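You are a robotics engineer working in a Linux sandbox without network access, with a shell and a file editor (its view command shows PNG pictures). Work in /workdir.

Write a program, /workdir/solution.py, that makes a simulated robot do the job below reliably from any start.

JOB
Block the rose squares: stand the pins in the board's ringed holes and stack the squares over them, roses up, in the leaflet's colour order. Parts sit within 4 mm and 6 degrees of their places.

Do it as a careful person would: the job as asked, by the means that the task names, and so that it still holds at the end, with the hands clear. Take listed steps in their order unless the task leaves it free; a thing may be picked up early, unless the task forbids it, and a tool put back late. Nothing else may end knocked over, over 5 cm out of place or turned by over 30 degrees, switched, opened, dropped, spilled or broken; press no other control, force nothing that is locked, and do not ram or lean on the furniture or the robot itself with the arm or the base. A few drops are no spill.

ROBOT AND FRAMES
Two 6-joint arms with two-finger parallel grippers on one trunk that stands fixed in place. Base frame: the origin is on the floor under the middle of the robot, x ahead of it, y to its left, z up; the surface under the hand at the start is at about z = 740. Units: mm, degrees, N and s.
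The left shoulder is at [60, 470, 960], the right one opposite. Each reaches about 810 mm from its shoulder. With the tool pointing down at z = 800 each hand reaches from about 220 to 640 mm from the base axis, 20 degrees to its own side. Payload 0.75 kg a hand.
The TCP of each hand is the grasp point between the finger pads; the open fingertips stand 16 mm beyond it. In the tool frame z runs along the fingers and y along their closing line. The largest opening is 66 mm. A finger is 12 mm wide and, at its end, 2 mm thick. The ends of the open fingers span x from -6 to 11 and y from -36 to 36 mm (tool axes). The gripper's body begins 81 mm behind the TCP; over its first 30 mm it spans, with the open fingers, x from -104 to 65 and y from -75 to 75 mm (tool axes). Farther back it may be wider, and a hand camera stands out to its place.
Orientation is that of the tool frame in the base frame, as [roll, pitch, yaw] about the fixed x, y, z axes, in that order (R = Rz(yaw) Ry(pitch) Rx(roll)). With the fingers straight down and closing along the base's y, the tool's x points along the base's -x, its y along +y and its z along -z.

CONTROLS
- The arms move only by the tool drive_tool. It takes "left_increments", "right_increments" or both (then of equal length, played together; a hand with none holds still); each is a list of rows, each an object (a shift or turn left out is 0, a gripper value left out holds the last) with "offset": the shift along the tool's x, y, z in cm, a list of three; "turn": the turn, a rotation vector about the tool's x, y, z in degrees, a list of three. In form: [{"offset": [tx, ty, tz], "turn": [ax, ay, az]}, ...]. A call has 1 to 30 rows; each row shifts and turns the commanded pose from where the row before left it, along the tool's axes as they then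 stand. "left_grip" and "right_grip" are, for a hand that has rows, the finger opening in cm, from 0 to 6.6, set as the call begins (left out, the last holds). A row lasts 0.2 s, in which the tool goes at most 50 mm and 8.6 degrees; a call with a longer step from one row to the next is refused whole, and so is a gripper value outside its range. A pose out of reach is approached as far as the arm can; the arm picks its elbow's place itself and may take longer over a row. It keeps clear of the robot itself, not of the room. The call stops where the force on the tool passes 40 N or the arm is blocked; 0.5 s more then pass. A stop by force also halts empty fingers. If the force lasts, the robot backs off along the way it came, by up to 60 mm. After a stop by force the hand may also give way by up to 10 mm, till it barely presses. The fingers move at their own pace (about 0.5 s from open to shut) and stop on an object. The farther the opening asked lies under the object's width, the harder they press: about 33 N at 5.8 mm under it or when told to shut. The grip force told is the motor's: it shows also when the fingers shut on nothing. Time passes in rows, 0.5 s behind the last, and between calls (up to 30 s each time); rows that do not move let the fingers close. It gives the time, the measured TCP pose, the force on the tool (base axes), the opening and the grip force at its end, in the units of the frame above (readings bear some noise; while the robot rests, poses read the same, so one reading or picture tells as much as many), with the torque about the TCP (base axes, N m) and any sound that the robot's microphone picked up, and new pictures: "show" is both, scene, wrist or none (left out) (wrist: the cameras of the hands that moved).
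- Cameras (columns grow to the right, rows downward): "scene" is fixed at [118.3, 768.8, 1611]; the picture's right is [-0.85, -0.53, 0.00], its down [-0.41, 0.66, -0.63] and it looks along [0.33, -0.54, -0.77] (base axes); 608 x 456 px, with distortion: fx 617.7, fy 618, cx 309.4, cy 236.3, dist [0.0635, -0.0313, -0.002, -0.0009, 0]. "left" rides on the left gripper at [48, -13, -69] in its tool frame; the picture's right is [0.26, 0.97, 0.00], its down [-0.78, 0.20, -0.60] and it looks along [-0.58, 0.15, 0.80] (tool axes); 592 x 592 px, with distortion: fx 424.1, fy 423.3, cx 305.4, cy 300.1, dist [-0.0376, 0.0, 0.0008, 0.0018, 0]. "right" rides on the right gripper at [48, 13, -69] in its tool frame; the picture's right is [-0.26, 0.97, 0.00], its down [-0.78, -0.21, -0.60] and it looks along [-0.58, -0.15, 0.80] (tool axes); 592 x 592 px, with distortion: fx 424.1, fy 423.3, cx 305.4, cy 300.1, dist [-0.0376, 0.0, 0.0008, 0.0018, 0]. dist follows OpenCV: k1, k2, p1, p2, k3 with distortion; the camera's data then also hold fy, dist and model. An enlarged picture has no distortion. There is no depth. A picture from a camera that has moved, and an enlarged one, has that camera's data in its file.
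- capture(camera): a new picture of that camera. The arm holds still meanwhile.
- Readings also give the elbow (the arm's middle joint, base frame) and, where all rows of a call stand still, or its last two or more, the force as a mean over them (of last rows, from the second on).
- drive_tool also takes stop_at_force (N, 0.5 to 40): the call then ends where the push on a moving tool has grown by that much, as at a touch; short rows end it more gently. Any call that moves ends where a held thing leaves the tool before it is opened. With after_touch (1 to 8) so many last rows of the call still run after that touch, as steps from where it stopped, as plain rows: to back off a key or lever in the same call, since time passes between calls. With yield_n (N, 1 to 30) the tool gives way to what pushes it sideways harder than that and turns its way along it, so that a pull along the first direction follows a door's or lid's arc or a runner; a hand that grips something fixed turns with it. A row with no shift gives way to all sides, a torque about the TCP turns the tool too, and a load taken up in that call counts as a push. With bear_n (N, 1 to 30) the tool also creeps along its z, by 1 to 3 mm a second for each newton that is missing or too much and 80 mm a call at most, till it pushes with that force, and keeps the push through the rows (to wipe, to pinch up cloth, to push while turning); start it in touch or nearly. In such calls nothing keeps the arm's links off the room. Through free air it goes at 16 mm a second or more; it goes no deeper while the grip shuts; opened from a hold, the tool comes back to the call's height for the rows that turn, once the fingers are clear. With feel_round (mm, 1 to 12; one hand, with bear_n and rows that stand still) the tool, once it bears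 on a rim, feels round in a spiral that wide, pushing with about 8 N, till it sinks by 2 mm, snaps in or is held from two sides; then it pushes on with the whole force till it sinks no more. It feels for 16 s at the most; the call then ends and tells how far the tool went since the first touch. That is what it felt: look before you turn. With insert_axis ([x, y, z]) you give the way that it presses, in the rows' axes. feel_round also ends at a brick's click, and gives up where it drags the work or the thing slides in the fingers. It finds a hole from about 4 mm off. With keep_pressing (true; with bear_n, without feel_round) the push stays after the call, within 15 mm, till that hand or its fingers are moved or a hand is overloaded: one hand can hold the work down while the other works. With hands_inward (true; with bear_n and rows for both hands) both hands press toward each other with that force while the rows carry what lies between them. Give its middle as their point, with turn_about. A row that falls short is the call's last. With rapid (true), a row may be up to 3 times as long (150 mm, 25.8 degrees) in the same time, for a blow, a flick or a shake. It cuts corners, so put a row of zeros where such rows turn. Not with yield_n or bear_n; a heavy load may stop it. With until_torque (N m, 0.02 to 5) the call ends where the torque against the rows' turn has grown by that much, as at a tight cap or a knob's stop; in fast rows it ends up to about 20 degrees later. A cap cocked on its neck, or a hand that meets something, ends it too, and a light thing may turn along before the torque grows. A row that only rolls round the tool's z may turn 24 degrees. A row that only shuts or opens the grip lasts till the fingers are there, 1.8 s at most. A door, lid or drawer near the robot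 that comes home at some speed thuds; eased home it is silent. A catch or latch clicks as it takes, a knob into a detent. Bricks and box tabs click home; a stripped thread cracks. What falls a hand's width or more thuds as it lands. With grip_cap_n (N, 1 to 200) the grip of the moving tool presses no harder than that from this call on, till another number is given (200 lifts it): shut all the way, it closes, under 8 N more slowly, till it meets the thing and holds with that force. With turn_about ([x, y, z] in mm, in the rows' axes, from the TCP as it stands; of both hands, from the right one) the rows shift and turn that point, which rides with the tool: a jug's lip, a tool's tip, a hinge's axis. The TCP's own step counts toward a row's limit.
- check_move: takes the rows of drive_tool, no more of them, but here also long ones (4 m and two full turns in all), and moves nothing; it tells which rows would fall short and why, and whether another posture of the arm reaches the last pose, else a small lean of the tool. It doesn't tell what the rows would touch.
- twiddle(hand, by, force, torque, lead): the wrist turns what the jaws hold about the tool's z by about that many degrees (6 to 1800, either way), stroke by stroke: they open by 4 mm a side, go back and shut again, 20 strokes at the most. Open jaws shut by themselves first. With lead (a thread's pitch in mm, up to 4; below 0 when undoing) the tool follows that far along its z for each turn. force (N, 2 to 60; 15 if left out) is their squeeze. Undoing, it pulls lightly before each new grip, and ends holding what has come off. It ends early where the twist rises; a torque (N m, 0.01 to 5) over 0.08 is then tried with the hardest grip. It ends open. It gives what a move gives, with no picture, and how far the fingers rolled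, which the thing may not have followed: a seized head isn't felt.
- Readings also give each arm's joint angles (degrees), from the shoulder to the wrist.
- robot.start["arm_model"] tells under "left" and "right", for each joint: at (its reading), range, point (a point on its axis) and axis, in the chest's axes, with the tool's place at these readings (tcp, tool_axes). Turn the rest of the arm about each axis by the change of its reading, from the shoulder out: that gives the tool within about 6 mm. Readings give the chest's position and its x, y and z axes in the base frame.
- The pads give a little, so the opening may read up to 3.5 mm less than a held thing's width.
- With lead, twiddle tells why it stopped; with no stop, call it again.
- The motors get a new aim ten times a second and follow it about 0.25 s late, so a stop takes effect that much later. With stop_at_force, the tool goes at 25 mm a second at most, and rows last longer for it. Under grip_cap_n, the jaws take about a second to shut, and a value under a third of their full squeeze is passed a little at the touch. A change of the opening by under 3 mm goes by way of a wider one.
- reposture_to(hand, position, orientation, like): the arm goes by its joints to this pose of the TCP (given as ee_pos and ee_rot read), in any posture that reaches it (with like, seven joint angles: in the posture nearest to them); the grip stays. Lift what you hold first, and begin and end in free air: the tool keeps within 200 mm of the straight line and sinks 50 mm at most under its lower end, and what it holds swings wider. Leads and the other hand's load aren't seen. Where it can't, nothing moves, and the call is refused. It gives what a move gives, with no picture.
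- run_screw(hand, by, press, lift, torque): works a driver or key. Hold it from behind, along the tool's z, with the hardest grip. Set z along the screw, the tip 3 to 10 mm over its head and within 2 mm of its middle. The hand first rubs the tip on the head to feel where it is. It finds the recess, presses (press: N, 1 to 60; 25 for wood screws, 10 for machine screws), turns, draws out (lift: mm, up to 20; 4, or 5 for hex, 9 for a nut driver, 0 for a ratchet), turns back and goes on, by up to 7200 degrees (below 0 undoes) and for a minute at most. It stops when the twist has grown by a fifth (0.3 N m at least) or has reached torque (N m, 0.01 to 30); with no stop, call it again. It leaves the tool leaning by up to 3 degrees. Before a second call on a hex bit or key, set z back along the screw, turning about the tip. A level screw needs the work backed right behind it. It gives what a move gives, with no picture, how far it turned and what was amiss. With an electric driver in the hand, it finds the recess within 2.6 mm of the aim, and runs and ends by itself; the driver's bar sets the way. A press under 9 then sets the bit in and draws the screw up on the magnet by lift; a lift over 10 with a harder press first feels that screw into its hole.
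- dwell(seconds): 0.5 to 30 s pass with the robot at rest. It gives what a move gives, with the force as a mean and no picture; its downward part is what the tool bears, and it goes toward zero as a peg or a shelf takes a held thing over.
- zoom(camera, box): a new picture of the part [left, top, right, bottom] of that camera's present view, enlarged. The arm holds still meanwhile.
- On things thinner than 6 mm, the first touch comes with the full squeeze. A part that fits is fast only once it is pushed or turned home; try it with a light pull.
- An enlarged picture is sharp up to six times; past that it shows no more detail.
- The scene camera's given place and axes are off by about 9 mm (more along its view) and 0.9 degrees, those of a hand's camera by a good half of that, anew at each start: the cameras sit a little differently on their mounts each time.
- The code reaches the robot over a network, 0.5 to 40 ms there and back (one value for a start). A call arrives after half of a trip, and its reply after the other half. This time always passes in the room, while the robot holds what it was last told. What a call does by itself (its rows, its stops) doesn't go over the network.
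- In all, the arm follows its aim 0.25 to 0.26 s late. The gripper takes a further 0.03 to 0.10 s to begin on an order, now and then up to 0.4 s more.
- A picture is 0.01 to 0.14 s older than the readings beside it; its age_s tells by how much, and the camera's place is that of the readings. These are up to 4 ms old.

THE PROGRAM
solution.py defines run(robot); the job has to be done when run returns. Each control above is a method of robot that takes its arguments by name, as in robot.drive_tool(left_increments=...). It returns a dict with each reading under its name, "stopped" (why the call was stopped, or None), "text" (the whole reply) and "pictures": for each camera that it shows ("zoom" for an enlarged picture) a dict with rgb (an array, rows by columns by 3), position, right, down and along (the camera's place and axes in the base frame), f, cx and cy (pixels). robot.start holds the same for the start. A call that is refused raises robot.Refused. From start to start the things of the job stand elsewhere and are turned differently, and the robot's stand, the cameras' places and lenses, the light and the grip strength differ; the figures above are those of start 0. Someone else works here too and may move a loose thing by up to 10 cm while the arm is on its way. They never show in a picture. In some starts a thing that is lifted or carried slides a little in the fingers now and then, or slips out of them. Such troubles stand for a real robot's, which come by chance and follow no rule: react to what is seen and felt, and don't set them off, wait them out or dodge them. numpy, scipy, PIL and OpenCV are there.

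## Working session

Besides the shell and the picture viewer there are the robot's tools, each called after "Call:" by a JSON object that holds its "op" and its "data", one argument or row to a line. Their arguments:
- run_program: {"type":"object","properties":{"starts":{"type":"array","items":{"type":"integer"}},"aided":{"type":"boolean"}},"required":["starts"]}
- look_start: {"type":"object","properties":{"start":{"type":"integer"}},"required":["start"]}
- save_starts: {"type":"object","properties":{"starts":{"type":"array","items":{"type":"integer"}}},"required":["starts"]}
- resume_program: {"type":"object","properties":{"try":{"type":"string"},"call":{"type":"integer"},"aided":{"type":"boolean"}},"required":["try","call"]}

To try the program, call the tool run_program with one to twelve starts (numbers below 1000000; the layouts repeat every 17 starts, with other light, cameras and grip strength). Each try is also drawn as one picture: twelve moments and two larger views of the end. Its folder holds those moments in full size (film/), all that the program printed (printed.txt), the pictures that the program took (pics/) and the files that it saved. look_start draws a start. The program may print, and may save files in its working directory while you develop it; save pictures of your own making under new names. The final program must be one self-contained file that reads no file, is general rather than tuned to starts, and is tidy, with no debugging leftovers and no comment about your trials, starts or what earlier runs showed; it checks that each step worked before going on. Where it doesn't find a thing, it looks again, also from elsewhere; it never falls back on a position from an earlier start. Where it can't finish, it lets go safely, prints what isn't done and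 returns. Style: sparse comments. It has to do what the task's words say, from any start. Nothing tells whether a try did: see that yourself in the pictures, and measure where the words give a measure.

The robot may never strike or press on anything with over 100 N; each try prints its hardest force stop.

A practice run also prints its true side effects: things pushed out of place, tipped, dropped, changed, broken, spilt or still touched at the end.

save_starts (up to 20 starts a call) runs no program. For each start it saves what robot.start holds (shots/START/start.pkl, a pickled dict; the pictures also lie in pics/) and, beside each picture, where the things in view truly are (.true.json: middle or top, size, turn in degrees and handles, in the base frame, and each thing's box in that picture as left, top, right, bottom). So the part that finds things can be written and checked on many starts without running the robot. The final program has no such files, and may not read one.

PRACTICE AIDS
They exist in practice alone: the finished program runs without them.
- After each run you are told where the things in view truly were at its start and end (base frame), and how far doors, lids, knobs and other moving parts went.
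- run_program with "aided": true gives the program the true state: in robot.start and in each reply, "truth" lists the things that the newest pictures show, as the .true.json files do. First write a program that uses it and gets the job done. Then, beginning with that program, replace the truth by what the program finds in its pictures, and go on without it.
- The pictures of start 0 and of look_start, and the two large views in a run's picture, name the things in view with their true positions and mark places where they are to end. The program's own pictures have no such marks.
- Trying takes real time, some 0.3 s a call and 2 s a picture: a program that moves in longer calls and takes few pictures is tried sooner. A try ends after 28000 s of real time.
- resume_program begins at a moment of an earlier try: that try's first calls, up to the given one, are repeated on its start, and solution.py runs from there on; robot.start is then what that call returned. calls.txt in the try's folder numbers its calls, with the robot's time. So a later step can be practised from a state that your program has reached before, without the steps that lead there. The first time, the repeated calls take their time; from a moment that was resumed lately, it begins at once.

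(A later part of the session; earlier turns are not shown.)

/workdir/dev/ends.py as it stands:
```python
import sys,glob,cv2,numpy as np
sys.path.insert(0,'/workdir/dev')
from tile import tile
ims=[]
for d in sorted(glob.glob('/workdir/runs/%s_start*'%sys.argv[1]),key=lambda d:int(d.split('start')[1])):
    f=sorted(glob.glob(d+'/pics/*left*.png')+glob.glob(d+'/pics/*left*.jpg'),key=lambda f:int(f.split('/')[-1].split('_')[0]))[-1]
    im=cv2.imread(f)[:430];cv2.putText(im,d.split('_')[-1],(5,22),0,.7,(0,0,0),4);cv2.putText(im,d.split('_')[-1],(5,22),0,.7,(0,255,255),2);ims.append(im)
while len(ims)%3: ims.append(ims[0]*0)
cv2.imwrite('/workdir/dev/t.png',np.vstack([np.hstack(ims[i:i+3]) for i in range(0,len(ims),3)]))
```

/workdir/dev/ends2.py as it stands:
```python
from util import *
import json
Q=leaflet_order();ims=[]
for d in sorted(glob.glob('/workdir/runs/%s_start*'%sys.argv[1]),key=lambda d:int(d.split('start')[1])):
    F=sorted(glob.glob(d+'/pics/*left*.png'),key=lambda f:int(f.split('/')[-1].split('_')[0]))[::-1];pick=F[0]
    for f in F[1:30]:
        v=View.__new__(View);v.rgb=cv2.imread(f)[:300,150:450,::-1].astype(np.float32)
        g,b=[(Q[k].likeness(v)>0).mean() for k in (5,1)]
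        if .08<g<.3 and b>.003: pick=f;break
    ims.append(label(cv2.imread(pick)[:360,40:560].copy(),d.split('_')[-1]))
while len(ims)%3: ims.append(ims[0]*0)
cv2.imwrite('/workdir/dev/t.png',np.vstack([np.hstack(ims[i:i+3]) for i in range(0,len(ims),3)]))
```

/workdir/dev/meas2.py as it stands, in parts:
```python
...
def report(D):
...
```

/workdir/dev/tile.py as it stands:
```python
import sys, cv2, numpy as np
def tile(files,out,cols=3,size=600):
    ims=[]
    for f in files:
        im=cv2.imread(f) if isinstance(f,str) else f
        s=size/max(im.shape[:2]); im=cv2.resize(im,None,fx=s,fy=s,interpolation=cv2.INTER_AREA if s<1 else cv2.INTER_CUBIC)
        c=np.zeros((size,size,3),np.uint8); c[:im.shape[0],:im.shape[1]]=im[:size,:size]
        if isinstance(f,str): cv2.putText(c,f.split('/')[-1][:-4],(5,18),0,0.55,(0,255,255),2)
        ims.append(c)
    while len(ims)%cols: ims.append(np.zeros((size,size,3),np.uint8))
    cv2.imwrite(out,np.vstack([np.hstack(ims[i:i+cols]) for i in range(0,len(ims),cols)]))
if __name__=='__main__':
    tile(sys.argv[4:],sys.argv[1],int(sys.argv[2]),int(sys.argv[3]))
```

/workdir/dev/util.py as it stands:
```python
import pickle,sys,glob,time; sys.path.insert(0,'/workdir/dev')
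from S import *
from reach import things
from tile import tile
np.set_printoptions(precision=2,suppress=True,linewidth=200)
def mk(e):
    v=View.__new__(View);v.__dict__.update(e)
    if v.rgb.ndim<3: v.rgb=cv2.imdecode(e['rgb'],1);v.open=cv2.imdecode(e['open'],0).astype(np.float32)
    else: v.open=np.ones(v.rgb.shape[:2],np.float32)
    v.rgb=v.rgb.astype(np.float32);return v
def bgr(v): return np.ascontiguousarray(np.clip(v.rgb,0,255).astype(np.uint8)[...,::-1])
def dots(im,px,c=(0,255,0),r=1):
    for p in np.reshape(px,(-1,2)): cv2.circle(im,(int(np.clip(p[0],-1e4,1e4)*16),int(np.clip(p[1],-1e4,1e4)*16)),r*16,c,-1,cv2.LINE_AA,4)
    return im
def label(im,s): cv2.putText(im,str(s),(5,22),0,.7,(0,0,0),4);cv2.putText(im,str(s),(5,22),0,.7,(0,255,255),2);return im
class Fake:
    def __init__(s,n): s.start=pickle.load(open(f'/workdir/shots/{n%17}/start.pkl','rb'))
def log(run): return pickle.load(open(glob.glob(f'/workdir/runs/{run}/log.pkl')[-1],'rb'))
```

View /workdir/dev/t.png

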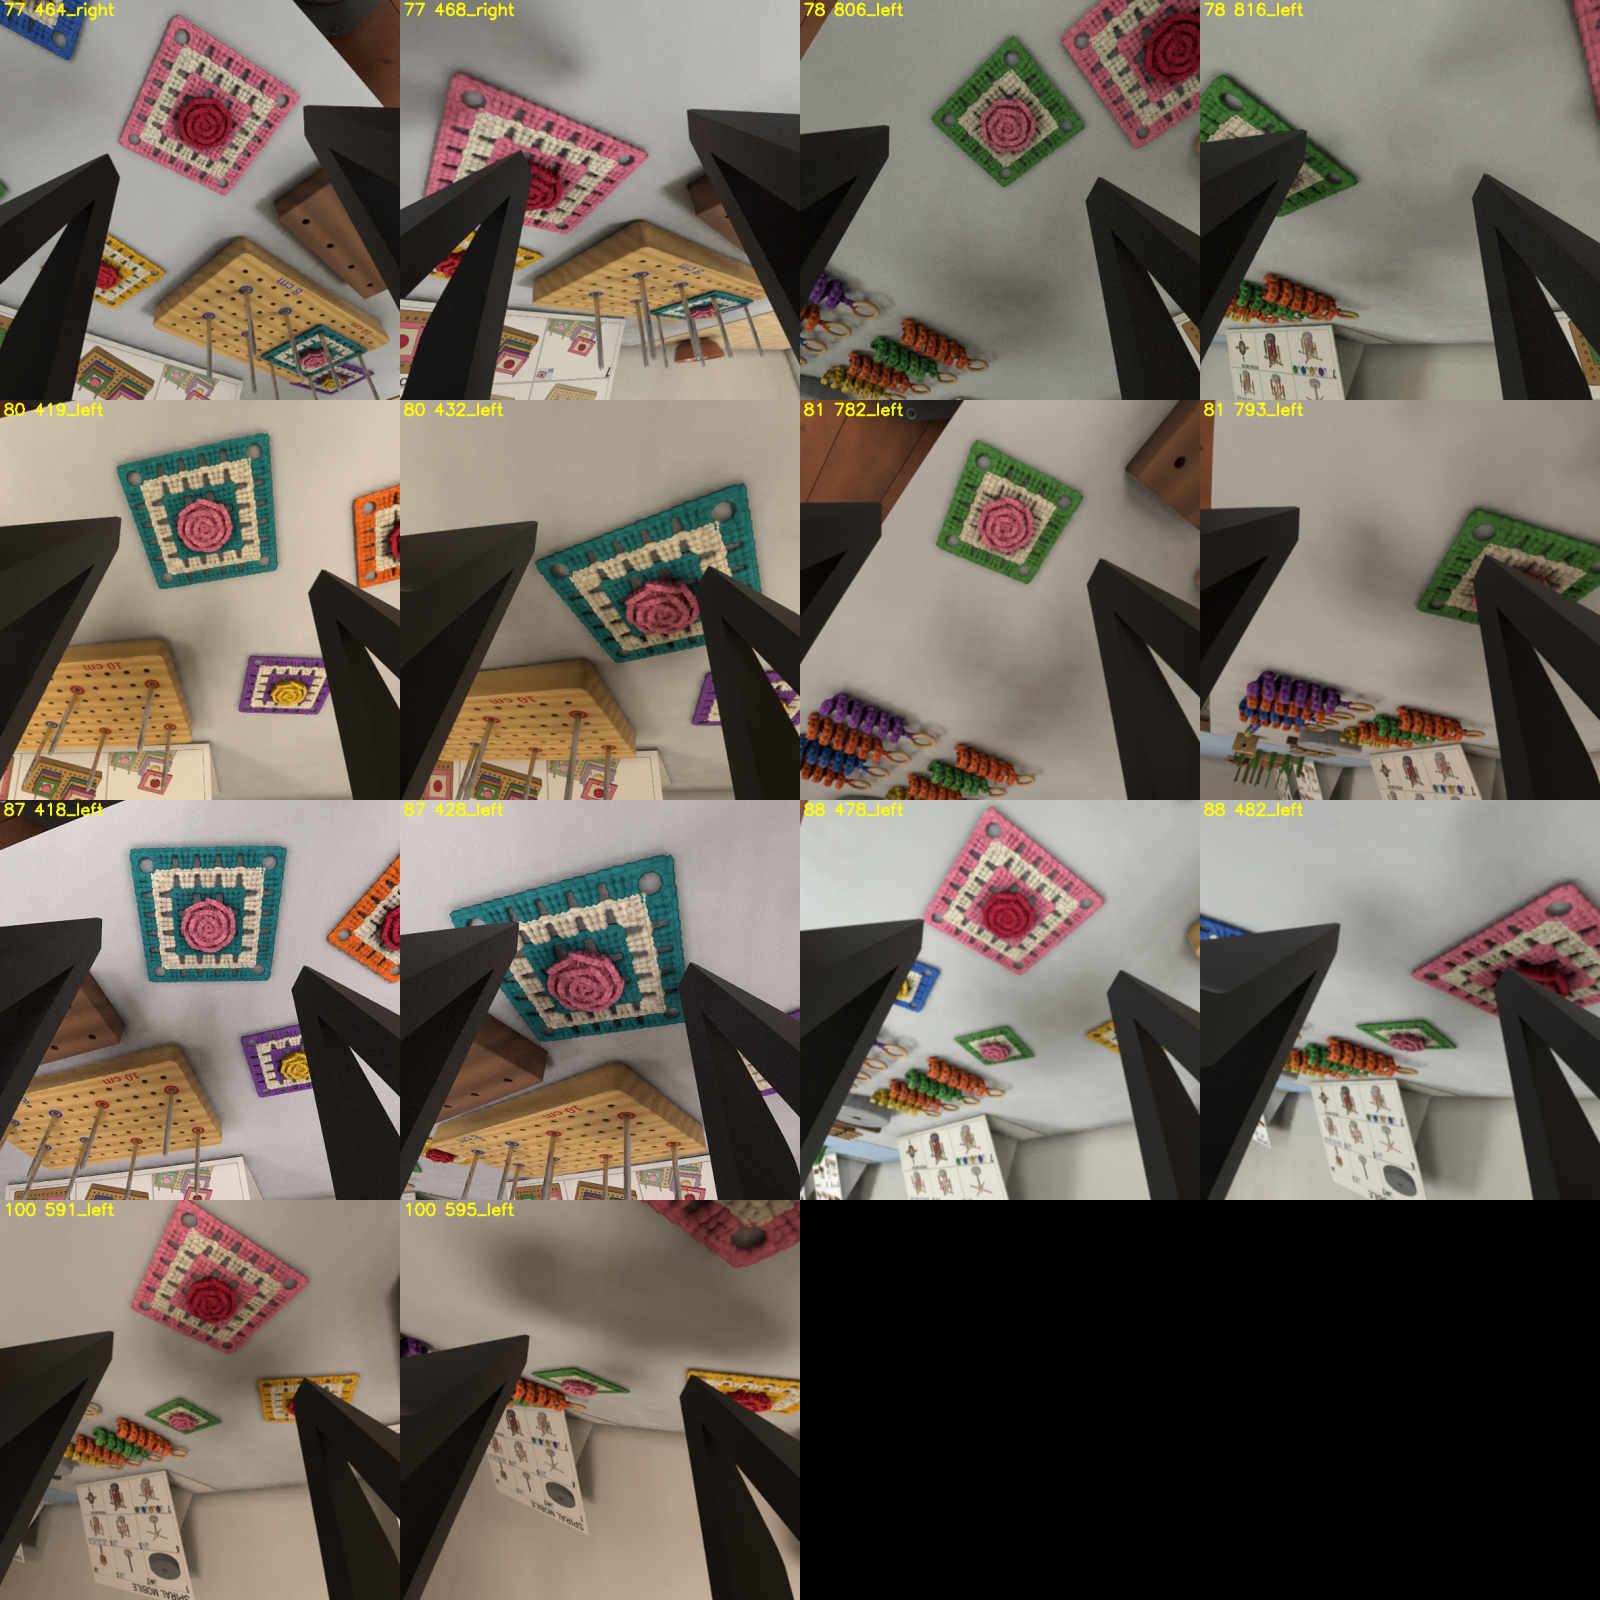

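Call:
{"op": "run_program", "data": {
  "starts": [92,93,99,101,102,108,117,123457,500001,777777,31415,271828]
}}

```text
start 92: the program ran to its end; ended at 898 s after 753 calls; force stops 0; side effects: none; picture: runs/046_start92/film.png
truly, at the start (base frame, mm): blocking board middle [498.0, 196.0, 752.0], turned 81.0 degrees; blocking pin middle [322.0, 230.0, 789.0], turned -96.0 degrees; blocking pin middle [358.0, 227.0, 789.0], turned -96.0 degrees; blocking pin middle [318.0, 190.0, 789.0], turned -96.0 degrees; blocking pin middle [354.0, 187.0, 789.0], turned -96.0 degrees; large rose square middle [318.0, 447.0, 747.0], turned -70.0 degrees; large rose square middle [490.0, -31.0, 747.0], turned 13.0 degrees; large rose square middle [554.0, 424.0, 747.0], turned 88.0 degrees; large rose square middle [360.0, -92.0, 747.0], turned 88.0 degrees; blocking pin middle [314.0, 151.0, 789.0], turned -96.0 degrees; blocking pin middle [350.0, 147.0, 789.0], turned -96.0 degrees; blocking pin middle [310.0, 111.0, 789.0], turned -96.0 degrees; blocking pin middle [346.0, 107.0, 789.0], turned -96.0 degrees; small rose square middle [382.0, -232.0, 747.0], turned -173.0 degrees; small rose square middle [441.0, 510.0, 747.0], turned -95.0 degrees; small rose square middle [598.0, -206.0, 747.0], turned -71.0 degrees
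truly, at the end (base frame, mm): blocking board middle [498.0, 196.0, 752.0], turned 81.0 degrees; blocking pin middle [520.0, 81.0, 790.0], turned -90.0 degrees; blocking pin middle [441.0, 93.0, 790.0], turned -100.0 degrees; blocking pin middle [533.0, 160.0, 789.0], turned -80.0 degrees; blocking pin middle [542.0, 219.0, 790.0], turned -75.0 degrees; large rose square middle [487.0, 127.0, 772.0], turned -99.0 degrees; large rose square middle [487.0, 127.0, 787.0], turned -9.0 degrees; large rose square middle [487.0, 126.0, 802.0], turned 81.0 degrees; large rose square middle [486.0, 127.0, 817.0], turned 81.0 degrees; blocking pin middle [454.0, 172.0, 789.0], turned -83.0 degrees; blocking pin middle [551.0, 279.0, 790.0], turned -68.0 degrees; blocking pin middle [483.0, 228.0, 789.0], turned -75.0 degrees; blocking pin middle [492.0, 288.0, 789.0], turned -68.0 degrees; small rose square middle [516.0, 253.0, 772.0], turned -99.0 degrees; small rose square middle [516.0, 253.0, 787.0], turned -99.0 degrees; small rose square middle [516.0, 254.0, 802.0], turned 81.0 degrees
Done: the pins stand in the ringed holes and the squares are stacked over them.

start 93: the program ran to its end; ended at 1022 s after 846 calls; force stops 0; side effects: none; picture: runs/046_start93/film.png
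truly, at the start (base frame, mm): blocking board middle [556.0, 157.0, 752.0], turned -89.0 degrees; blocking pin middle [384.0, 266.0, 789.0], turned -108.0 degrees; blocking pin middle [418.0, 255.0, 789.0], turned -108.0 degrees; blocking pin middle [372.0, 228.0, 789.0], turned -108.0 degrees; blocking pin middle [406.0, 217.0, 789.0], turned -108.0 degrees; large rose square middle [369.0, 378.0, 747.0], turned -67.0 degrees; large rose square middle [563.0, -113.0, 747.0], turned -71.0 degrees; large rose square middle [522.0, 443.0, 747.0], turned -168.0 degrees; large rose square middle [379.0, -99.0, 747.0], turned -128.0 degrees; blocking pin middle [359.0, 190.0, 789.0], turned -108.0 degrees; blocking pin middle [393.0, 179.0, 789.0], turned -108.0 degrees; blocking pin middle [347.0, 152.0, 789.0], turned -108.0 degrees; blocking pin middle [381.0, 141.0, 789.0], turned -108.0 degrees; small rose square middle [363.0, -240.0, 747.0], turned 86.0 degrees; small rose square middle [354.0, 512.0, 747.0], turned 158.0 degrees; small rose square middle [468.0, -237.0, 747.0], turned -85.0 degrees
truly, at the end (base frame, mm): blocking board middle [556.0, 157.0, 752.0], turned -89.0 degrees; blocking pin middle [595.0, 187.0, 789.0], turned -104.0 degrees; blocking pin middle [513.0, 265.0, 789.0], turned -106.0 degrees; blocking pin middle [593.0, 268.0, 789.0], turned -94.0 degrees; large rose square middle [555.0, 227.0, 772.0], turned -89.0 degrees; large rose square middle [554.0, 227.0, 787.0], turned 1.0 degrees; large rose square middle [553.0, 226.0, 802.0], turned -179.0 degrees; large rose square middle [554.0, 227.0, 817.0], turned -89.0 degrees; blocking pin middle [515.0, 186.0, 789.0], turned -102.0 degrees; blocking pin middle [576.0, 127.0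, 789.0], turned -101.0 degrees; blocking pin middle [516.0, 127.0, 790.0], turned -104.0 degrees; small rose square middle [547.0, 99.0, 772.0], turned 91.0 degrees; small rose square middle [548.0, 96.0, 787.0], turned 91.0 degrees; small rose square middle [547.0, 96.0, 802.0], turned -89.0 degrees; mobile spiral middle [369.0, -464.0, 754.0], turned -90.0 degrees; mobile spiral middle [369.0, -530.0, 754.0], turned -90.0 degrees
Done: the pins stand in the ringed holes and the squares are stacked over them.

start 99: the program ran to its end; ended at 1078 s after 898 calls; force stops 0; side effects: none; picture: runs/046_start99/film.png
truly, at the start (base frame, mm): blocking board middle [581.0, 112.0, 752.0], turned -88.0 degrees; blocking pin middle [381.0, 174.0, 789.0], turned -78.0 degrees; blocking pin middle [416.0, 182.0, 789.0], turned -78.0 degrees; blocking pin middle [389.0, 135.0, 789.0], turned -78.0 degrees; blocking pin middle [425.0, 143.0, 789.0], turned -78.0 degrees; large rose square middle [403.0, 306.0, 747.0], turned 89.0 degrees; large rose square middle [578.0, -94.0, 747.0], turned -88.0 degrees; large rose square middle [600.0, 346.0, 747.0], turned -164.0 degrees; large rose square middle [427.0, -107.0, 747.0], turned 52.0 degrees; blocking pin middle [398.0, 96.0, 789.0], turned -78.0 degrees; blocking pin middle [433.0, 103.0, 789.0], turned -78.0 degrees; blocking pin middle [406.0, 57.0, 789.0], turned -78.0 degrees; blocking pin middle [441.0, 64.0, 789.0], turned -78.0 degrees; small rose square middle [401.0, -257.0, 747.0], turned -144.0 degrees; small rose square middle [452.0, 448.0, 747.0], turned -1.0 degrees; small rose square middle [604.0, -277.0, 747.0], turned 60.0 degrees
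truly, at the end (base frame, mm): blocking board middle [581.0, 112.0, 752.0], turned -88.0 degrees; blocking pin middle [620.0, 144.0, 789.0], turned -73.0 degrees; blocking pin middle [617.0, 224.0, 789.0], turned -66.0 degrees; blocking pin middle [540.0, 141.0, 789.0], turned -75.0 degrees; blocking pin middle [537.0, 221.0, 789.0], turned -69.0 degrees; large rose square middle [579.0, 182.0, 772.0], turned 92.0 degrees; large rose square middle [578.0, 182.0, 787.0], turned -88.0 degrees; large rose square middle [578.0, 181.0, 802.0], turned -178.0 degrees; large rose square middle [577.0, 183.0, 817.0], turned 92.0 degrees; blocking pin middle [605.0, 23.0, 789.0], turned -75.0 degrees; blocking pin middle [602.0, 83.0, 789.0], turned -77.0 degrees; blocking pin middle [544.0, 21.0, 789.0], turned -69.0 degrees; blocking pin middle [542.0, 81.0, 789.0], turned -79.0 degrees; small rose square middle [572.0, 53.0, 772.0], turned -88.0 degrees; small rose square middle [573.0, 52.0, 787.0], turned -88.0 degrees; small rose square middle [572.0, 52.0, 802.0], turned 92.0 degrees
Done: the pins stand in the ringed holes and the squares are stacked over them.

start 101: the program ran to its end; ended at 1013 s after 815 calls; force stops 0; side effects: none; picture: runs/046_start101/film.png
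truly, at the start (base frame, mm): blocking board middle [534.0, 73.0, 752.0], turned -84.0 degrees; blocking pin middle [306.0, 124.0, 789.0], turned -64.0 degrees; blocking pin middle [338.0, 140.0, 789.0], turned -64.0 degrees; blocking pin middle [324.0, 88.0, 789.0], turned -64.0 degrees; blocking pin middle [356.0, 104.0, 789.0], turned -64.0 degrees; large rose square middle [340.0, 308.0, 747.0], turned -65.0 degrees; large rose square middle [612.0, -144.0, 747.0], turned -170.0 degrees; large rose square middle [480.0, 295.0, 747.0], turned -101.0 degrees; large rose square middle [370.0, -156.0, 747.0], turned 125.0 degrees; blocking pin middle [342.0, 53.0, 789.0], turned -64.0 degrees; blocking pin middle [374.0, 69.0, 789.0], turned -64.0 degrees; blocking pin middle [359.0, 17.0, 789.0], turned -64.0 degrees; blocking pin middle [391.0, 33.0, 789.0], turned -64.0 degrees; small rose square middle [330.0, -330.0, 747.0], turned 75.0 degrees; small rose square middle [478.0, 426.0, 747.0], turned 78.0 degrees; small rose square middle [532.0, -281.0, 747.0], turned -72.0 degrees
truly, at the end (base frame, mm): blocking board middle [534.0, 73.0, 752.0], turned -84.0 degrees; blocking pin middle [570.0, 107.0, 789.0], turned -47.0 degrees; blocking pin middle [561.0, 187.0, 789.0], turned -43.0 degrees; blocking pin middle [491.0, 98.0, 789.0], turned -53.0 degrees; blocking pin middle [482.0, 178.0, 789.0], turned -48.0 degrees; large rose square middle [524.0, 144.0, 772.0], turned -84.0 degrees; large rose square middle [525.0, 143.0, 787.0], turned -84.0 degrees; large rose square middle [525.0, 143.0, 802.0], turned -84.0 degrees; large rose square middle [525.0, 143.0, 817.0], turned 96.0 degrees; blocking pin middle [563.0, -13.0, 790.0], turned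 -57.0 degrees; blocking pin middle [503.0, -20.0, 789.0], turned -68.0 degrees; blocking pin middle [556.0, 46.0, 790.0], turned -51.0 degrees; blocking pin middle [496.0, 40.0, 790.0], turned -58.0 degrees; small rose square middle [530.0, 12.0, 772.0], turned -174.0 degrees; small rose square middle [529.0, 14.0, 787.0], turned 96.0 degrees; small rose square middle [528.0, 13.0, 802.0], turned 6.0 degrees
Done: the pins stand in the ringed holes and the squares are stacked over them.

start 102: the program ran to its end; ended at 995 s after 824 calls; force stops 0; side effects: none; picture: runs/046_start102/film.png
truly, at the start (base frame, mm): blocking board middle [524.0, 151.0, 752.0], turned 179.0 degrees; blocking pin middle [304.0, 206.0, 789.0], turned -97.0 degrees; blocking pin middle [339.0, 201.0, 789.0], turned -97.0 degrees; blocking pin middle [299.0, 166.0, 789.0], turned -97.0 degrees; blocking pin middle [334.0, 161.0, 789.0], turned -97.0 degrees; large rose square middle [357.0, 409.0, 747.0], turned 87.0 degrees; large rose square middle [515.0, -69.0, 747.0], turned 151.0 degrees; large rose square middle [552.0, 332.0, 747.0], turned -145.0 degrees; large rose square middle [333.0, -56.0, 747.0], turned -85.0 degrees; blocking pin middle [293.0, 126.0, 789.0], turned -97.0 degrees; blocking pin middle [329.0, 122.0, 789.0], turned -97.0 degrees; blocking pin middle [288.0, 87.0, 789.0], turned -97.0 degrees; blocking pin middle [324.0, 82.0, 789.0], turned -97.0 degrees; small rose square middle [352.0, -235.0, 747.0], turned 138.0 degrees; small rose square middle [638.0, 495.0, 747.0], turned 133.0 degrees; small rose square middle [609.0, -226.0, 747.0], turned 118.0 degrees
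truly, at the end (base frame, mm): blocking board middle [524.0, 151.0, 752.0], turned 179.0 degrees; blocking pin middle [632.0, 110.0, 790.0], turned -80.0 degrees; blocking pin middle [552.0, 112.0, 790.0], turned -83.0 degrees; blocking pin middle [634.0, 190.0, 790.0], turned -73.0 degrees; blocking pin middle [553.0, 192.0, 789.0], turned -76.0 degrees; large rose square middle [593.0, 150.0, 772.0], turned -1.0 degrees; large rose square middle [592.0, 150.0, 787.0], turned 179.0 degrees; large rose square middle [594.0, 150.0, 802.0], turned 179.0 degrees; large rose square middle [594.0, 151.0, 817.0], turned -91.0 degrees; blocking pin middle [492.0, 133.0, 790.0], turned -79.0 degrees; blocking pin middle [495.0, 192.0, 789.0], turned -76.0 degrees; blocking pin middle [433.0, 134.0, 789.0], turned -84.0 degrees; blocking pin middle [434.0, 193.0, 789.0], turned -79.0 degrees; small rose square middle [463.0, 163.0, 772.0], turned -91.0 degrees; small rose square middle [462.0, 163.0, 787.0], turned 89.0 degrees; small rose square middle [462.0, 164.0, 802.0], turned 179.0 degrees
Done: the pins stand in the ringed holes and the squares are stacked over them.

start 108: the program ran to its end; ended at 1076 s after 865 calls; force stops 0; side effects: none; picture: runs/046_start108/film.png
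truly, at the start (base frame, mm): blocking board middle [634.0, 97.0, 752.0], turned -88.0 degrees; blocking pin middle [388.0, 89.0, 789.0], turned -87.0 degrees; blocking pin middle [424.0, 90.0, 789.0], turned -87.0 degrees; blocking pin middle [390.0, 49.0, 789.0], turned -87.0 degrees; blocking pin middle [426.0, 50.0, 789.0], turned -87.0 degrees; large rose square middle [456.0, 240.0, 747.0], turned -29.0 degrees; large rose square middle [648.0, -191.0, 747.0], turned -19.0 degrees; large rose square middle [680.0, 309.0, 747.0], turned -18.0 degrees; large rose square middle [436.0, -146.0, 747.0], turned -1.0 degrees; blocking pin middle [392.0, 9.0, 789.0], turned -87.0 degrees; blocking pin middle [428.0, 11.0, 789.0], turned -87.0 degrees; blocking pin middle [394.0, -31.0, 789.0], turned -87.0 degrees; blocking pin middle [430.0, -29.0, 789.0], turned -87.0 degrees; small rose square middle [435.0, -336.0, 747.0], turned -147.0 degrees; small rose square middle [591.0, 450.0, 747.0], turned -174.0 degrees; small rose square middle [609.0, -338.0, 747.0], turned 92.0 degrees
truly, at the end (base frame, mm): blocking board middle [616.0, 109.0, 752.0], turned -87.0 degrees; blocking pin middle [574.0, 138.0, 790.0], turned -72.0 degrees; blocking pin middle [654.0, 141.0, 789.0], turned -70.0 degrees; blocking pin middle [651.0, 221.0, 790.0], turned -78.0 degrees; blocking pin middle [572.0, 218.0, 790.0], turned -69.0 degrees; large rose square middle [611.0, 178.0, 772.0], turned 2.0 degrees; large rose square middle [612.0, 179.0, 787.0], turned 3.0 degrees; large rose square middle [614.0, 179.0, 802.0], turned 3.0 degrees; large rose square middle [613.0, 181.0, 817.0], turned 0.0 degrees; blocking pin middle [639.0, 20.0, 790.0], turned -73.0 degrees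; blocking pin middle [637.0, 80.0, 789.0], turned -75.0 degrees; blocking pin middle [577.0, 78.0, 790.0], turned -77.0 degrees; small rose square middle [607.0, 51.0, 772.0], turned -87.0 degrees; small rose square middle [606.0, 49.0, 787.0], turned 93.0 degrees; small rose square middle [607.0, 48.0, 802.0], turned -178.0 degrees; mobile spiral middle [469.0, -498.0, 754.0], turned -90.0 degrees
Trying again, as the pink square is not where it was.
Trying again, as the pink square is not where it was.
Done: the pins stand in the ringed holes and the squares are stacked over them.

start 117: the program ran to its end; ended at 1198 s after 945 calls; force stops 0; side effects: none; picture: runs/046_start117/film.png
truly, at the start (base frame, mm): blocking board middle [644.0, 103.0, 752.0], turned -99.0 degrees; blocking pin middle [413.0, 171.0, 789.0], turned -86.0 degrees; blocking pin middle [449.0, 174.0, 789.0], turned -86.0 degrees; blocking pin middle [416.0, 132.0, 789.0], turned -86.0 degrees; blocking pin middle [452.0, 134.0, 789.0], turned -86.0 degrees; large rose square middle [461.0, 291.0, 747.0], turned -109.0 degrees; large rose square middle [667.0, -132.0, 747.0], turned -116.0 degrees; large rose square middle [654.0, 342.0, 747.0], turned -157.0 degrees; large rose square middle [487.0, -124.0, 747.0], turned 20.0 degrees; blocking pin middle [419.0, 92.0, 789.0], turned -86.0 degrees; blocking pin middle [455.0, 94.0, 789.0], turned -86.0 degrees; blocking pin middle [422.0, 52.0, 789.0], turned -86.0 degrees; blocking pin middle [458.0, 54.0, 789.0], turned -86.0 degrees; small rose square middle [428.0, -266.0, 747.0], turned -59.0 degrees; small rose square middle [494.0, 479.0, 747.0], turned 84.0 degrees; small rose square middle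 [625.0, -292.0, 747.0], turned 5.0 degrees
truly, at the end (base frame, mm): blocking board middle [635.0, 110.0, 752.0], turned -97.0 degrees; blocking pin middle [600.0, 145.0, 790.0], turned -82.0 degrees; blocking pin middle [679.0, 135.0, 790.0], turned -77.0 degrees; blocking pin middle [689.0, 214.0, 790.0], turned -65.0 degrees; blocking pin middle [609.0, 224.0, 789.0], turned -69.0 degrees; large rose square middle [644.0, 180.0, 772.0], turned 173.0 degrees; large rose square middle [645.0, 180.0, 787.0], turned -97.0 degrees; large rose square middle [644.0, 179.0, 802.0], turned 173.0 degrees; large rose square middle [644.0, 179.0, 817.0], turned -7.0 degrees; blocking pin middle [642.0, 19.0, 789.0], turned -83.0 degrees; blocking pin middle [650.0, 79.0, 789.0], turned -80.0 degrees; blocking pin middle [583.0, 27.0, 789.0], turned -82.0 degrees; blocking pin middle [590.0, 86.0, 790.0], turned -80.0 degrees; small rose square middle [616.0, 53.0, 772.0], turned 83.0 degrees; small rose square middle [616.0, 53.0, 787.0], turned 83.0 degrees; small rose square middle [616.0, 53.0, 802.0], turned 83.0 degrees
Done: the pins stand in the ringed holes and the squares are stacked over them.

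start 123457: the program ran to its end; ended at 1110 s after 914 calls; force stops 0; side effects: none; picture: runs/046_start123457/film.png
truly, at the start (base frame, mm): blocking board middle [535.0, 111.0, 752.0], turned -74.0 degrees; blocking pin middle [310.0, 141.0, 789.0], turned -78.0 degrees; blocking pin middle [346.0, 148.0, 789.0], turned -78.0 degrees; blocking pin middle [319.0, 102.0, 789.0], turned -78.0 degrees; blocking pin middle [354.0, 109.0, 789.0], turned -78.0 degrees; large rose square middle [357.0, 358.0, 747.0], turned -75.0 degrees; large rose square middle [610.0, -121.0, 747.0], turned -173.0 degrees; large rose square middle [559.0, 349.0, 747.0], turned 18.0 degrees; large rose square middle [388.0, -119.0, 747.0], turned 97.0 degrees; blocking pin middle [327.0, 63.0, 789.0], turned -78.0 degrees; blocking pin middle [362.0, 70.0, 789.0], turned -78.0 degrees; blocking pin middle [335.0, 24.0, 789.0], turned -78.0 degrees; blocking pin middle [370.0, 31.0, 789.0], turned -78.0 degrees; small rose square middle [360.0, -263.0, 747.0], turned -164.0 degrees; small rose square middle [446.0, 506.0, 747.0], turned 27.0 degrees; small rose square middle [519.0, -283.0, 747.0], turned 72.0 degrees
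truly, at the end (base frame, mm): blocking board middle [535.0, 111.0, 752.0], turned -74.0 degrees; blocking pin middle [565.0, 150.0, 789.0], turned -53.0 degrees; blocking pin middle [488.0, 128.0, 789.0], turned -69.0 degrees; blocking pin middle [543.0, 227.0, 789.0], turned -49.0 degrees; blocking pin middle [466.0, 205.0, 789.0], turned -59.0 degrees; large rose square middle [515.0, 178.0, 772.0], turned -74.0 degrees; large rose square middle [516.0, 178.0, 787.0], turned -164.0 degrees; large rose square middle [515.0, 178.0, 802.0], turned 16.0 degrees; large rose square middle [514.0, 178.0, 817.0], turned 106.0 degrees; blocking pin middle [579.0, 29.0, 789.0], turned -59.0 degrees; blocking pin middle [521.0, 13.0, 789.0], turned -67.0 degrees; blocking pin middle [562.0, 87.0, 789.0], turned -54.0 degrees; blocking pin middle [504.0, 71.0, 789.0], turned -59.0 degrees; small rose square middle [542.0, 50.0, 772.0], turned -164.0 degrees; small rose square middle [543.0, 50.0, 787.0], turned -74.0 degrees; small rose square middle [541.0, 51.0, 802.0], turned 106.0 degrees
Trying again, as the blue square is not where it was.
Done: the pins stand in the ringed holes and the squares are stacked over them.

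start 500001: the program ran to its end; ended at 1012 s after 835 calls; force stops 0; side effects: none; picture: runs/046_start500001/film.png
truly, at the start (base frame, mm): blocking board middle [581.0, 112.0, 752.0], turned -88.0 degrees; blocking pin middle [381.0, 174.0, 789.0], turned -78.0 degrees; blocking pin middle [416.0, 181.0, 789.0], turned -78.0 degrees; blocking pin middle [389.0, 135.0, 789.0], turned -78.0 degrees; blocking pin middle [425.0, 142.0, 789.0], turned -78.0 degrees; large rose square middle [403.0, 306.0, 747.0], turned 89.0 degrees; large rose square middle [578.0, -94.0, 747.0], turned -88.0 degrees; large rose square middle [600.0, 346.0, 747.0], turned -164.0 degrees; large rose square middle [427.0, -107.0, 747.0], turned 52.0 degrees; blocking pin middle [398.0, 96.0, 789.0], turned -78.0 degrees; blocking pin middle [433.0, 103.0, 789.0], turned -78.0 degrees; blocking pin middle [406.0, 57.0, 789.0], turned -78.0 degrees; blocking pin middle [441.0, 64.0, 789.0], turned -78.0 degrees; small rose square middle [401.0, -258.0, 747.0], turned -144.0 degrees; small rose square middle [453.0, 448.0, 747.0], turned -1.0 degrees; small rose square middle [604.0, -277.0, 747.0], turned 60.0 degrees
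truly, at the end (base frame, mm): blocking board middle [581.0, 112.0, 752.0], turned -88.0 degrees; blocking pin middle [620.0, 144.0, 789.0], turned -72.0 degrees; blocking pin middle [617.0, 223.0, 790.0], turned -67.0 degrees; blocking pin middle [540.0, 141.0, 789.0], turned -68.0 degrees; blocking pin middle [537.0, 221.0, 789.0], turned -69.0 degrees; large rose square middle [578.0, 182.0, 772.0], turned 92.0 degrees; large rose square middle [578.0, 182.0, 787.0], turned -88.0 degrees; large rose square middle [578.0, 182.0, 802.0], turned -178.0 degrees; large rose square middle [579.0, 183.0, 817.0], turned 93.0 degrees; blocking pin middle [604.0, 23.0, 789.0], turned -71.0 degrees; blocking pin middle [602.0, 83.0, 789.0], turned -70.0 degrees; blocking pin middle [544.0, 21.0, 789.0], turned -64.0 degrees; blocking pin middle [543.0, 81.0, 789.0], turned -71.0 degrees; small rose square middle [573.0, 51.0, 772.0], turned -88.0 degrees; small rose square middle [573.0, 50.0, 787.0], turned -88.0 degrees; small rose square middle [572.0, 52.0, 802.0], turned 92.0 degrees
Done: the pins stand in the ringed holes and the squares are stacked over them.

start 777777: the program ran to its end; ended at 1077 s after 878 calls; force stops 0; side effects: none; picture: runs/046_start777777/film.png
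truly, at the start (base frame, mm): blocking board middle [536.0, 219.0, 752.0], turned -81.0 degrees; blocking pin middle [292.0, 249.0, 789.0], turned -91.0 degrees; blocking pin middle [328.0, 249.0, 789.0], turned -91.0 degrees; blocking pin middle [291.0, 209.0, 789.0], turned -91.0 degrees; blocking pin middle [327.0, 209.0, 789.0], turned -91.0 degrees; large rose square middle [354.0, 367.0, 747.0], turned -64.0 degrees; large rose square middle [574.0, -30.0, 747.0], turned -72.0 degrees; large rose square middle [685.0, 478.0, 747.0], turned -179.0 degrees; large rose square middle [385.0, -16.0, 747.0], turned 27.0 degrees; blocking pin middle [290.0, 169.0, 789.0], turned -91.0 degrees; blocking pin middle [326.0, 169.0, 789.0], turned -91.0 degrees; blocking pin middle [289.0, 129.0, 789.0], turned -91.0 degrees; blocking pin middle [325.0, 129.0, 789.0], turned -91.0 degrees; small rose square middle [372.0, -185.0, 747.0], turned -53.0 degrees; small rose square middle [425.0, 491.0, 747.0], turned -88.0 degrees; small rose square middle [626.0, -180.0, 747.0], turned -23.0 degrees
truly, at the end (base frame, mm): blocking board middle [536.0, 219.0, 752.0], turned -81.0 degrees; blocking pin middle [571.0, 254.0, 789.0], turned -70.0 degrees; blocking pin middle [559.0, 333.0, 789.0], turned -63.0 degrees; blocking pin middle [492.0, 242.0, 789.0], turned -72.0 degrees; blocking pin middle [480.0, 321.0, 789.0], turned -66.0 degrees; large rose square middle [526.0, 288.0, 772.0], turned -81.0 degrees; large rose square middle [525.0, 287.0, 787.0], turned 9.0 degrees; large rose square middle [525.0, 288.0, 802.0], turned -172.0 degrees; large rose square middle [527.0, 287.0, 817.0], turned 99.0 degrees; blocking pin middle [569.0, 133.0, 789.0], turned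 -77.0 degrees; blocking pin middle [560.0, 192.0, 789.0], turned -73.0 degrees; blocking pin middle [501.0, 183.0, 789.0], turned -75.0 degrees; small rose square middle [535.0, 158.0, 772.0], turned -82.0 degrees; small rose square middle [535.0, 158.0, 787.0], turned -172.0 degrees; small rose square middle [534.0, 157.0, 802.0], turned 8.0 degrees; mobile spiral middle [369.0, -480.0, 754.0], turned -90.0 degrees
Trying again, as the blue square did not go over its pins.
Done: the pins stand in the ringed holes and the squares are stacked over them.

start 31415: the program ran to its end; ended at 1018 s after 834 calls; force stops 0; side effects: none; picture: runs/046_start31415/film.png
truly, at the start (base frame, mm): blocking board middle [534.0, 73.0, 752.0], turned -84.0 degrees; blocking pin middle [306.0, 124.0, 789.0], turned -64.0 degrees; blocking pin middle [338.0, 140.0, 789.0], turned -64.0 degrees; blocking pin middle [324.0, 88.0, 789.0], turned -64.0 degrees; blocking pin middle [356.0, 104.0, 789.0], turned -64.0 degrees; large rose square middle [340.0, 308.0, 747.0], turned -65.0 degrees; large rose square middle [612.0, -144.0, 747.0], turned -170.0 degrees; large rose square middle [480.0, 295.0, 747.0], turned -101.0 degrees; large rose square middle [370.0, -156.0, 747.0], turned 125.0 degrees; blocking pin middle [342.0, 53.0, 789.0], turned -64.0 degrees; blocking pin middle [374.0, 69.0, 789.0], turned -64.0 degrees; blocking pin middle [359.0, 17.0, 789.0], turned -64.0 degrees; blocking pin middle [391.0, 33.0, 789.0], turned -64.0 degrees; small rose square middle [330.0, -330.0, 747.0], turned 75.0 degrees; small rose square middle [478.0, 426.0, 747.0], turned 78.0 degrees; small rose square middle [532.0, -281.0, 747.0], turned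 -72.0 degrees
truly, at the end (base frame, mm): blocking board middle [534.0, 73.0, 752.0], turned -84.0 degrees; blocking pin middle [569.0, 107.0, 790.0], turned -46.0 degrees; blocking pin middle [562.0, 187.0, 789.0], turned -42.0 degrees; blocking pin middle [490.0, 98.0, 790.0], turned -51.0 degrees; blocking pin middle [482.0, 178.0, 789.0], turned -48.0 degrees; large rose square middle [526.0, 142.0, 772.0], turned -84.0 degrees; large rose square middle [526.0, 142.0, 787.0], turned -83.0 degrees; large rose square middle [525.0, 142.0, 802.0], turned -83.0 degrees; large rose square middle [526.0, 142.0, 817.0], turned -174.0 degrees; blocking pin middle [564.0, -14.0, 789.0], turned -54.0 degrees; blocking pin middle [557.0, 45.0, 789.0], turned -53.0 degrees; small rose square middle [530.0, 13.0, 772.0], turned -174.0 degrees; small rose square middle [530.0, 13.0, 787.0], turned 97.0 degrees; small rose square middle [530.0, 14.0, 802.0], turned 6.0 degrees; mobile spiral middle [369.0, -498.0, 754.0], turned -90.0 degrees; mobile spiral middle [369.0, -432.0, 754.0], turned -90.0 degrees
Done: the pins stand in the ringed holes and the squares are stacked over them.

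start 271828: the program ran to its end; ended at 1529 s after 1224 calls; force stops 0; side effects: none; picture: runs/046_start271828/film.png
truly, at the start (base frame, mm): blocking board middle [644.0, 103.0, 752.0], turned -99.0 degrees; blocking pin middle [413.0, 171.0, 789.0], turned -86.0 degrees; blocking pin middle [449.0, 174.0, 789.0], turned -86.0 degrees; blocking pin middle [416.0, 132.0, 789.0], turned -86.0 degrees; blocking pin middle [452.0, 134.0, 789.0], turned -86.0 degrees; large rose square middle [461.0, 291.0, 747.0], turned -109.0 degrees; large rose square middle [667.0, -132.0, 747.0], turned -116.0 degrees; large rose square middle [654.0, 342.0, 747.0], turned -157.0 degrees; large rose square middle [487.0, -124.0, 747.0], turned 20.0 degrees; blocking pin middle [419.0, 92.0, 789.0], turned -86.0 degrees; blocking pin middle [455.0, 94.0, 789.0], turned -86.0 degrees; blocking pin middle [422.0, 52.0, 789.0], turned -86.0 degrees; blocking pin middle [458.0, 54.0, 789.0], turned -86.0 degrees; small rose square middle [428.0, -266.0, 747.0], turned -59.0 degrees; small rose square middle [494.0, 479.0, 747.0], turned 84.0 degrees; small rose square middle [625.0, -292.0, 747.0], turned 5.0 degrees
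truly, at the end (base frame, mm): blocking board middle [635.0, 111.0, 752.0], turned -96.0 degrees; blocking pin middle [599.0, 145.0, 789.0], turned -81.0 degrees; blocking pin middle [678.0, 136.0, 789.0], turned -77.0 degrees; blocking pin middle [686.0, 215.0, 790.0], turned -67.0 degrees; blocking pin middle [607.0, 224.0, 789.0], turned -82.0 degrees; large rose square middle [642.0, 181.0, 772.0], turned 174.0 degrees; large rose square middle [643.0, 181.0, 787.0], turned -96.0 degrees; large rose square middle [642.0, 180.0, 802.0], turned 174.0 degrees; large rose square middle [641.0, 181.0, 817.0], turned -7.0 degrees; blocking pin middle [643.0, 20.0, 789.0], turned -82.0 degrees; blocking pin middle [650.0, 80.0, 789.0], turned -81.0 degrees; blocking pin middle [591.0, 87.0, 789.0], turned -81.0 degrees; small rose square middle [617.0, 53.0, 772.0], turned -6.0 degrees; small rose square middle [616.0, 54.0, 787.0], turned 84.0 degrees; small rose square middle [617.0, 54.0, 802.0], turned 84.0 degrees; mobile spiral middle [469.0, -448.0, 754.0], turned -90.0 degrees
Trying again, as a pin did not go into its hole.
Trying again, as the teal square did not go over its pins.
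Trying again, as the yellow square did not go over its pins.
Trying again, as the green square is not where it was.
Done: the pins stand in the ringed holes and the squares are stacked over them.
```

```bash
cd /workdir; cat > dev/meas3.py <<'EOF'
from meas2 import report
report({92:((498,196,81),[(487,127,-99),(487,127,-9),(487,126,81),(486,127,81)],[(516,253,-99),(516,253,-99),(516,254,81)],[(520,81),(441,93),(533,160),(542,219),(454,172),(551,279),(483,228),(492,288)]),
93:((556,157,-89),[(555,227,-89),(554,227,1),(553,226,-179),(554,227,-89)],[(547,99,91),(548,96,91),(547,96,-89)],[(595,187),(513,265),(593,268),(515,186),(576,127),(516,127)]),
99:((581,112,-88),[(579,182,92),(578,182,-88),(578,181,-178),(577,183,92)],[(572,53,-88),(573,52,-88),(572,52,92)],[(620,144),(617,224),(540,141),(537,221),(605,23),(602,83),(544,21),(542,81)]),
101:((534,73,-84),[(524,144,-84),(525,143,-84),(525,143,-84),(525,143,96)],[(530,12,-174),(529,14,96),(528,13,6)],[(570,107),(561,187),(491,98),(482,178),(563,-13),(503,-20),(556,46),(496,40)]),
102:((524,151,179),[(593,150,-1),(592,150,179),(594,150,179),(594,151,-91)],[(463,163,-91),(462,163,89),(462,164,179)],[(632,110),(552,112),(634,190),(553,192),(492,133),(495,192),(433,134),(434,193)]),
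108:((616,109,-87),[(611,178,2),(612,179,3),(614,179,3),(613,181,0)],[(607,51,-87),(606,49,93),(607,48,-178)],[(574,138),(654,141),(651,221),(572,218),(639,20),(637,80),(577,78)]),
117:((635,110,-97),[(644,180,173),(645,180,-97),(644,179,173),(644,179,-7)],[(616,53,83),(616,53,83),(616,53,83)],[(600,145),(679,135),(689,214),(609,224),(642,19),(650,79),(583,27),(590,86)]),
123457:((535,111,-74),[(515,178,-74),(516,178,-164),(515,178,16),(514,178,106)],[(542,50,-164),(543,50,-74),(541,51,106)],[(565,150),(488,128),(543,227),(466,205),(579,29),(521,13),(562,87),(504,71)]),
500001:((581,112,-88),[(578,182,92),(578,182,-88),(578,182,-178),(579,183,93)],[(573,51,-88),(573,50,-88),(572,52,92)],[(620,144),(617,223),(540,141),(537,221),(604,23),(602,83),(544,21),(543,81)]),
777777:((536,219,-81),[(526,288,-81),(525,287,9),(525,288,-172),(527,287,99)],[(535,158,-82),(535,158,-172),(534,157,8)],[(571,254),(559,333),(492,242),(480,321),(569,133),(560,192),(501,183)]),
31415:((534,73,-84),[(526,142,-84),(526,142,-83),(525,142,-83),(526,142,-174)],[(530,13,-174),(530,13,97),(530,14,6)],[(569,107),(562,187),(490,98),(482,178),(564,-14),(557,45)]),
271828:((635,111,-96),[(642,181,174),(643,181,-96),(642,180,174),(641,181,-7)],[(617,53,-6),(616,54,84),(617,54,84)],[(599,145),(678,136),(686,215),(607,224),(643,20),(650,80),(591,87)])})
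EOF
cd dev; python3 meas3.py; cd ..; python3 dev/ends.py 046; python3 - <<'EOF'
import cv2
a=cv2.imread('/workdir/dev/t.png');cv2.imwrite('/workdir/dev/t1.png',cv2.resize(a,None,fx=.7,fy=.7,interpolation=cv2.INTER_AREA))
EOF
cd dev; python3 ends2.py 046; python3 - <<'EOF'
import cv2
a=cv2.imread('/workdir/dev/t.png');cv2.imwrite('/workdir/dev/t2.png',cv2.resize(a,None,fx=.8,fy=.8,interpolation=cv2.INTER_AREA))
EOF
```

```text
92 0.1/0 0.1/0 0.9/0 1.1/0 1.4/0 1.4/0 1.3/0 | pins 8 max 0.8
93 0.2/0 0.8/0 2.0/0 0.8/0 2.2/0 1.3/0 0.8/0 | pins 6 max 1.7
99 0.4/0 0.6/0 1.1/0 1.9/0 1.7/0 0.3/0 1.1/0 | pins 8 max 0.9
101 3.0/0 1.7/0 1.7/0 1.7/0 0.4/0 2.2/0 2.4/0 | pins 8 max 1.7
102 1.0/0 2.0/0 0.2/0 1.2/0 1.5/0 2.4/0 2.9/0 | pins 8 max 2.3
108 1.6/-1 0.3/0 1.7/0 2.2/-3 3.3/0 3.2/0 2.2/-1 | pins 7 max 2.1
117 0.7/0 1.6/0 0.7/0 0.7/0 2.2/0 2.2/0 2.2/0 | pins 8 max 2.0
123457 0.8/0 0.4/0 0.8/0 1.7/0 0.6/0 1.2/0 1.0/0 | pins 8 max 1.0
500001 0.6/0 0.6/0 0.6/0 1.1/1 0.7/0 1.7/0 1.1/0 | pins 8 max 1.0
777777 1.0/0 1.1/0 0.1/-1 2.3/0 0.5/-1 0.5/-1 1.9/-1 | pins 7 max 1.1
31415 0.9/0 0.9/1 1.8/1 0.9/0 0.8/0 0.8/1 1.7/0 | pins 6 max 1.6
271828 0.5/0 0.8/0 0.7/0 1.4/-1 1.9/0 3.2/0 2.4/0 | pins 7 max 2.6
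[-0.69516777  0.19772799] [1.02674439 0.86270295] 3.2554946402823433
```

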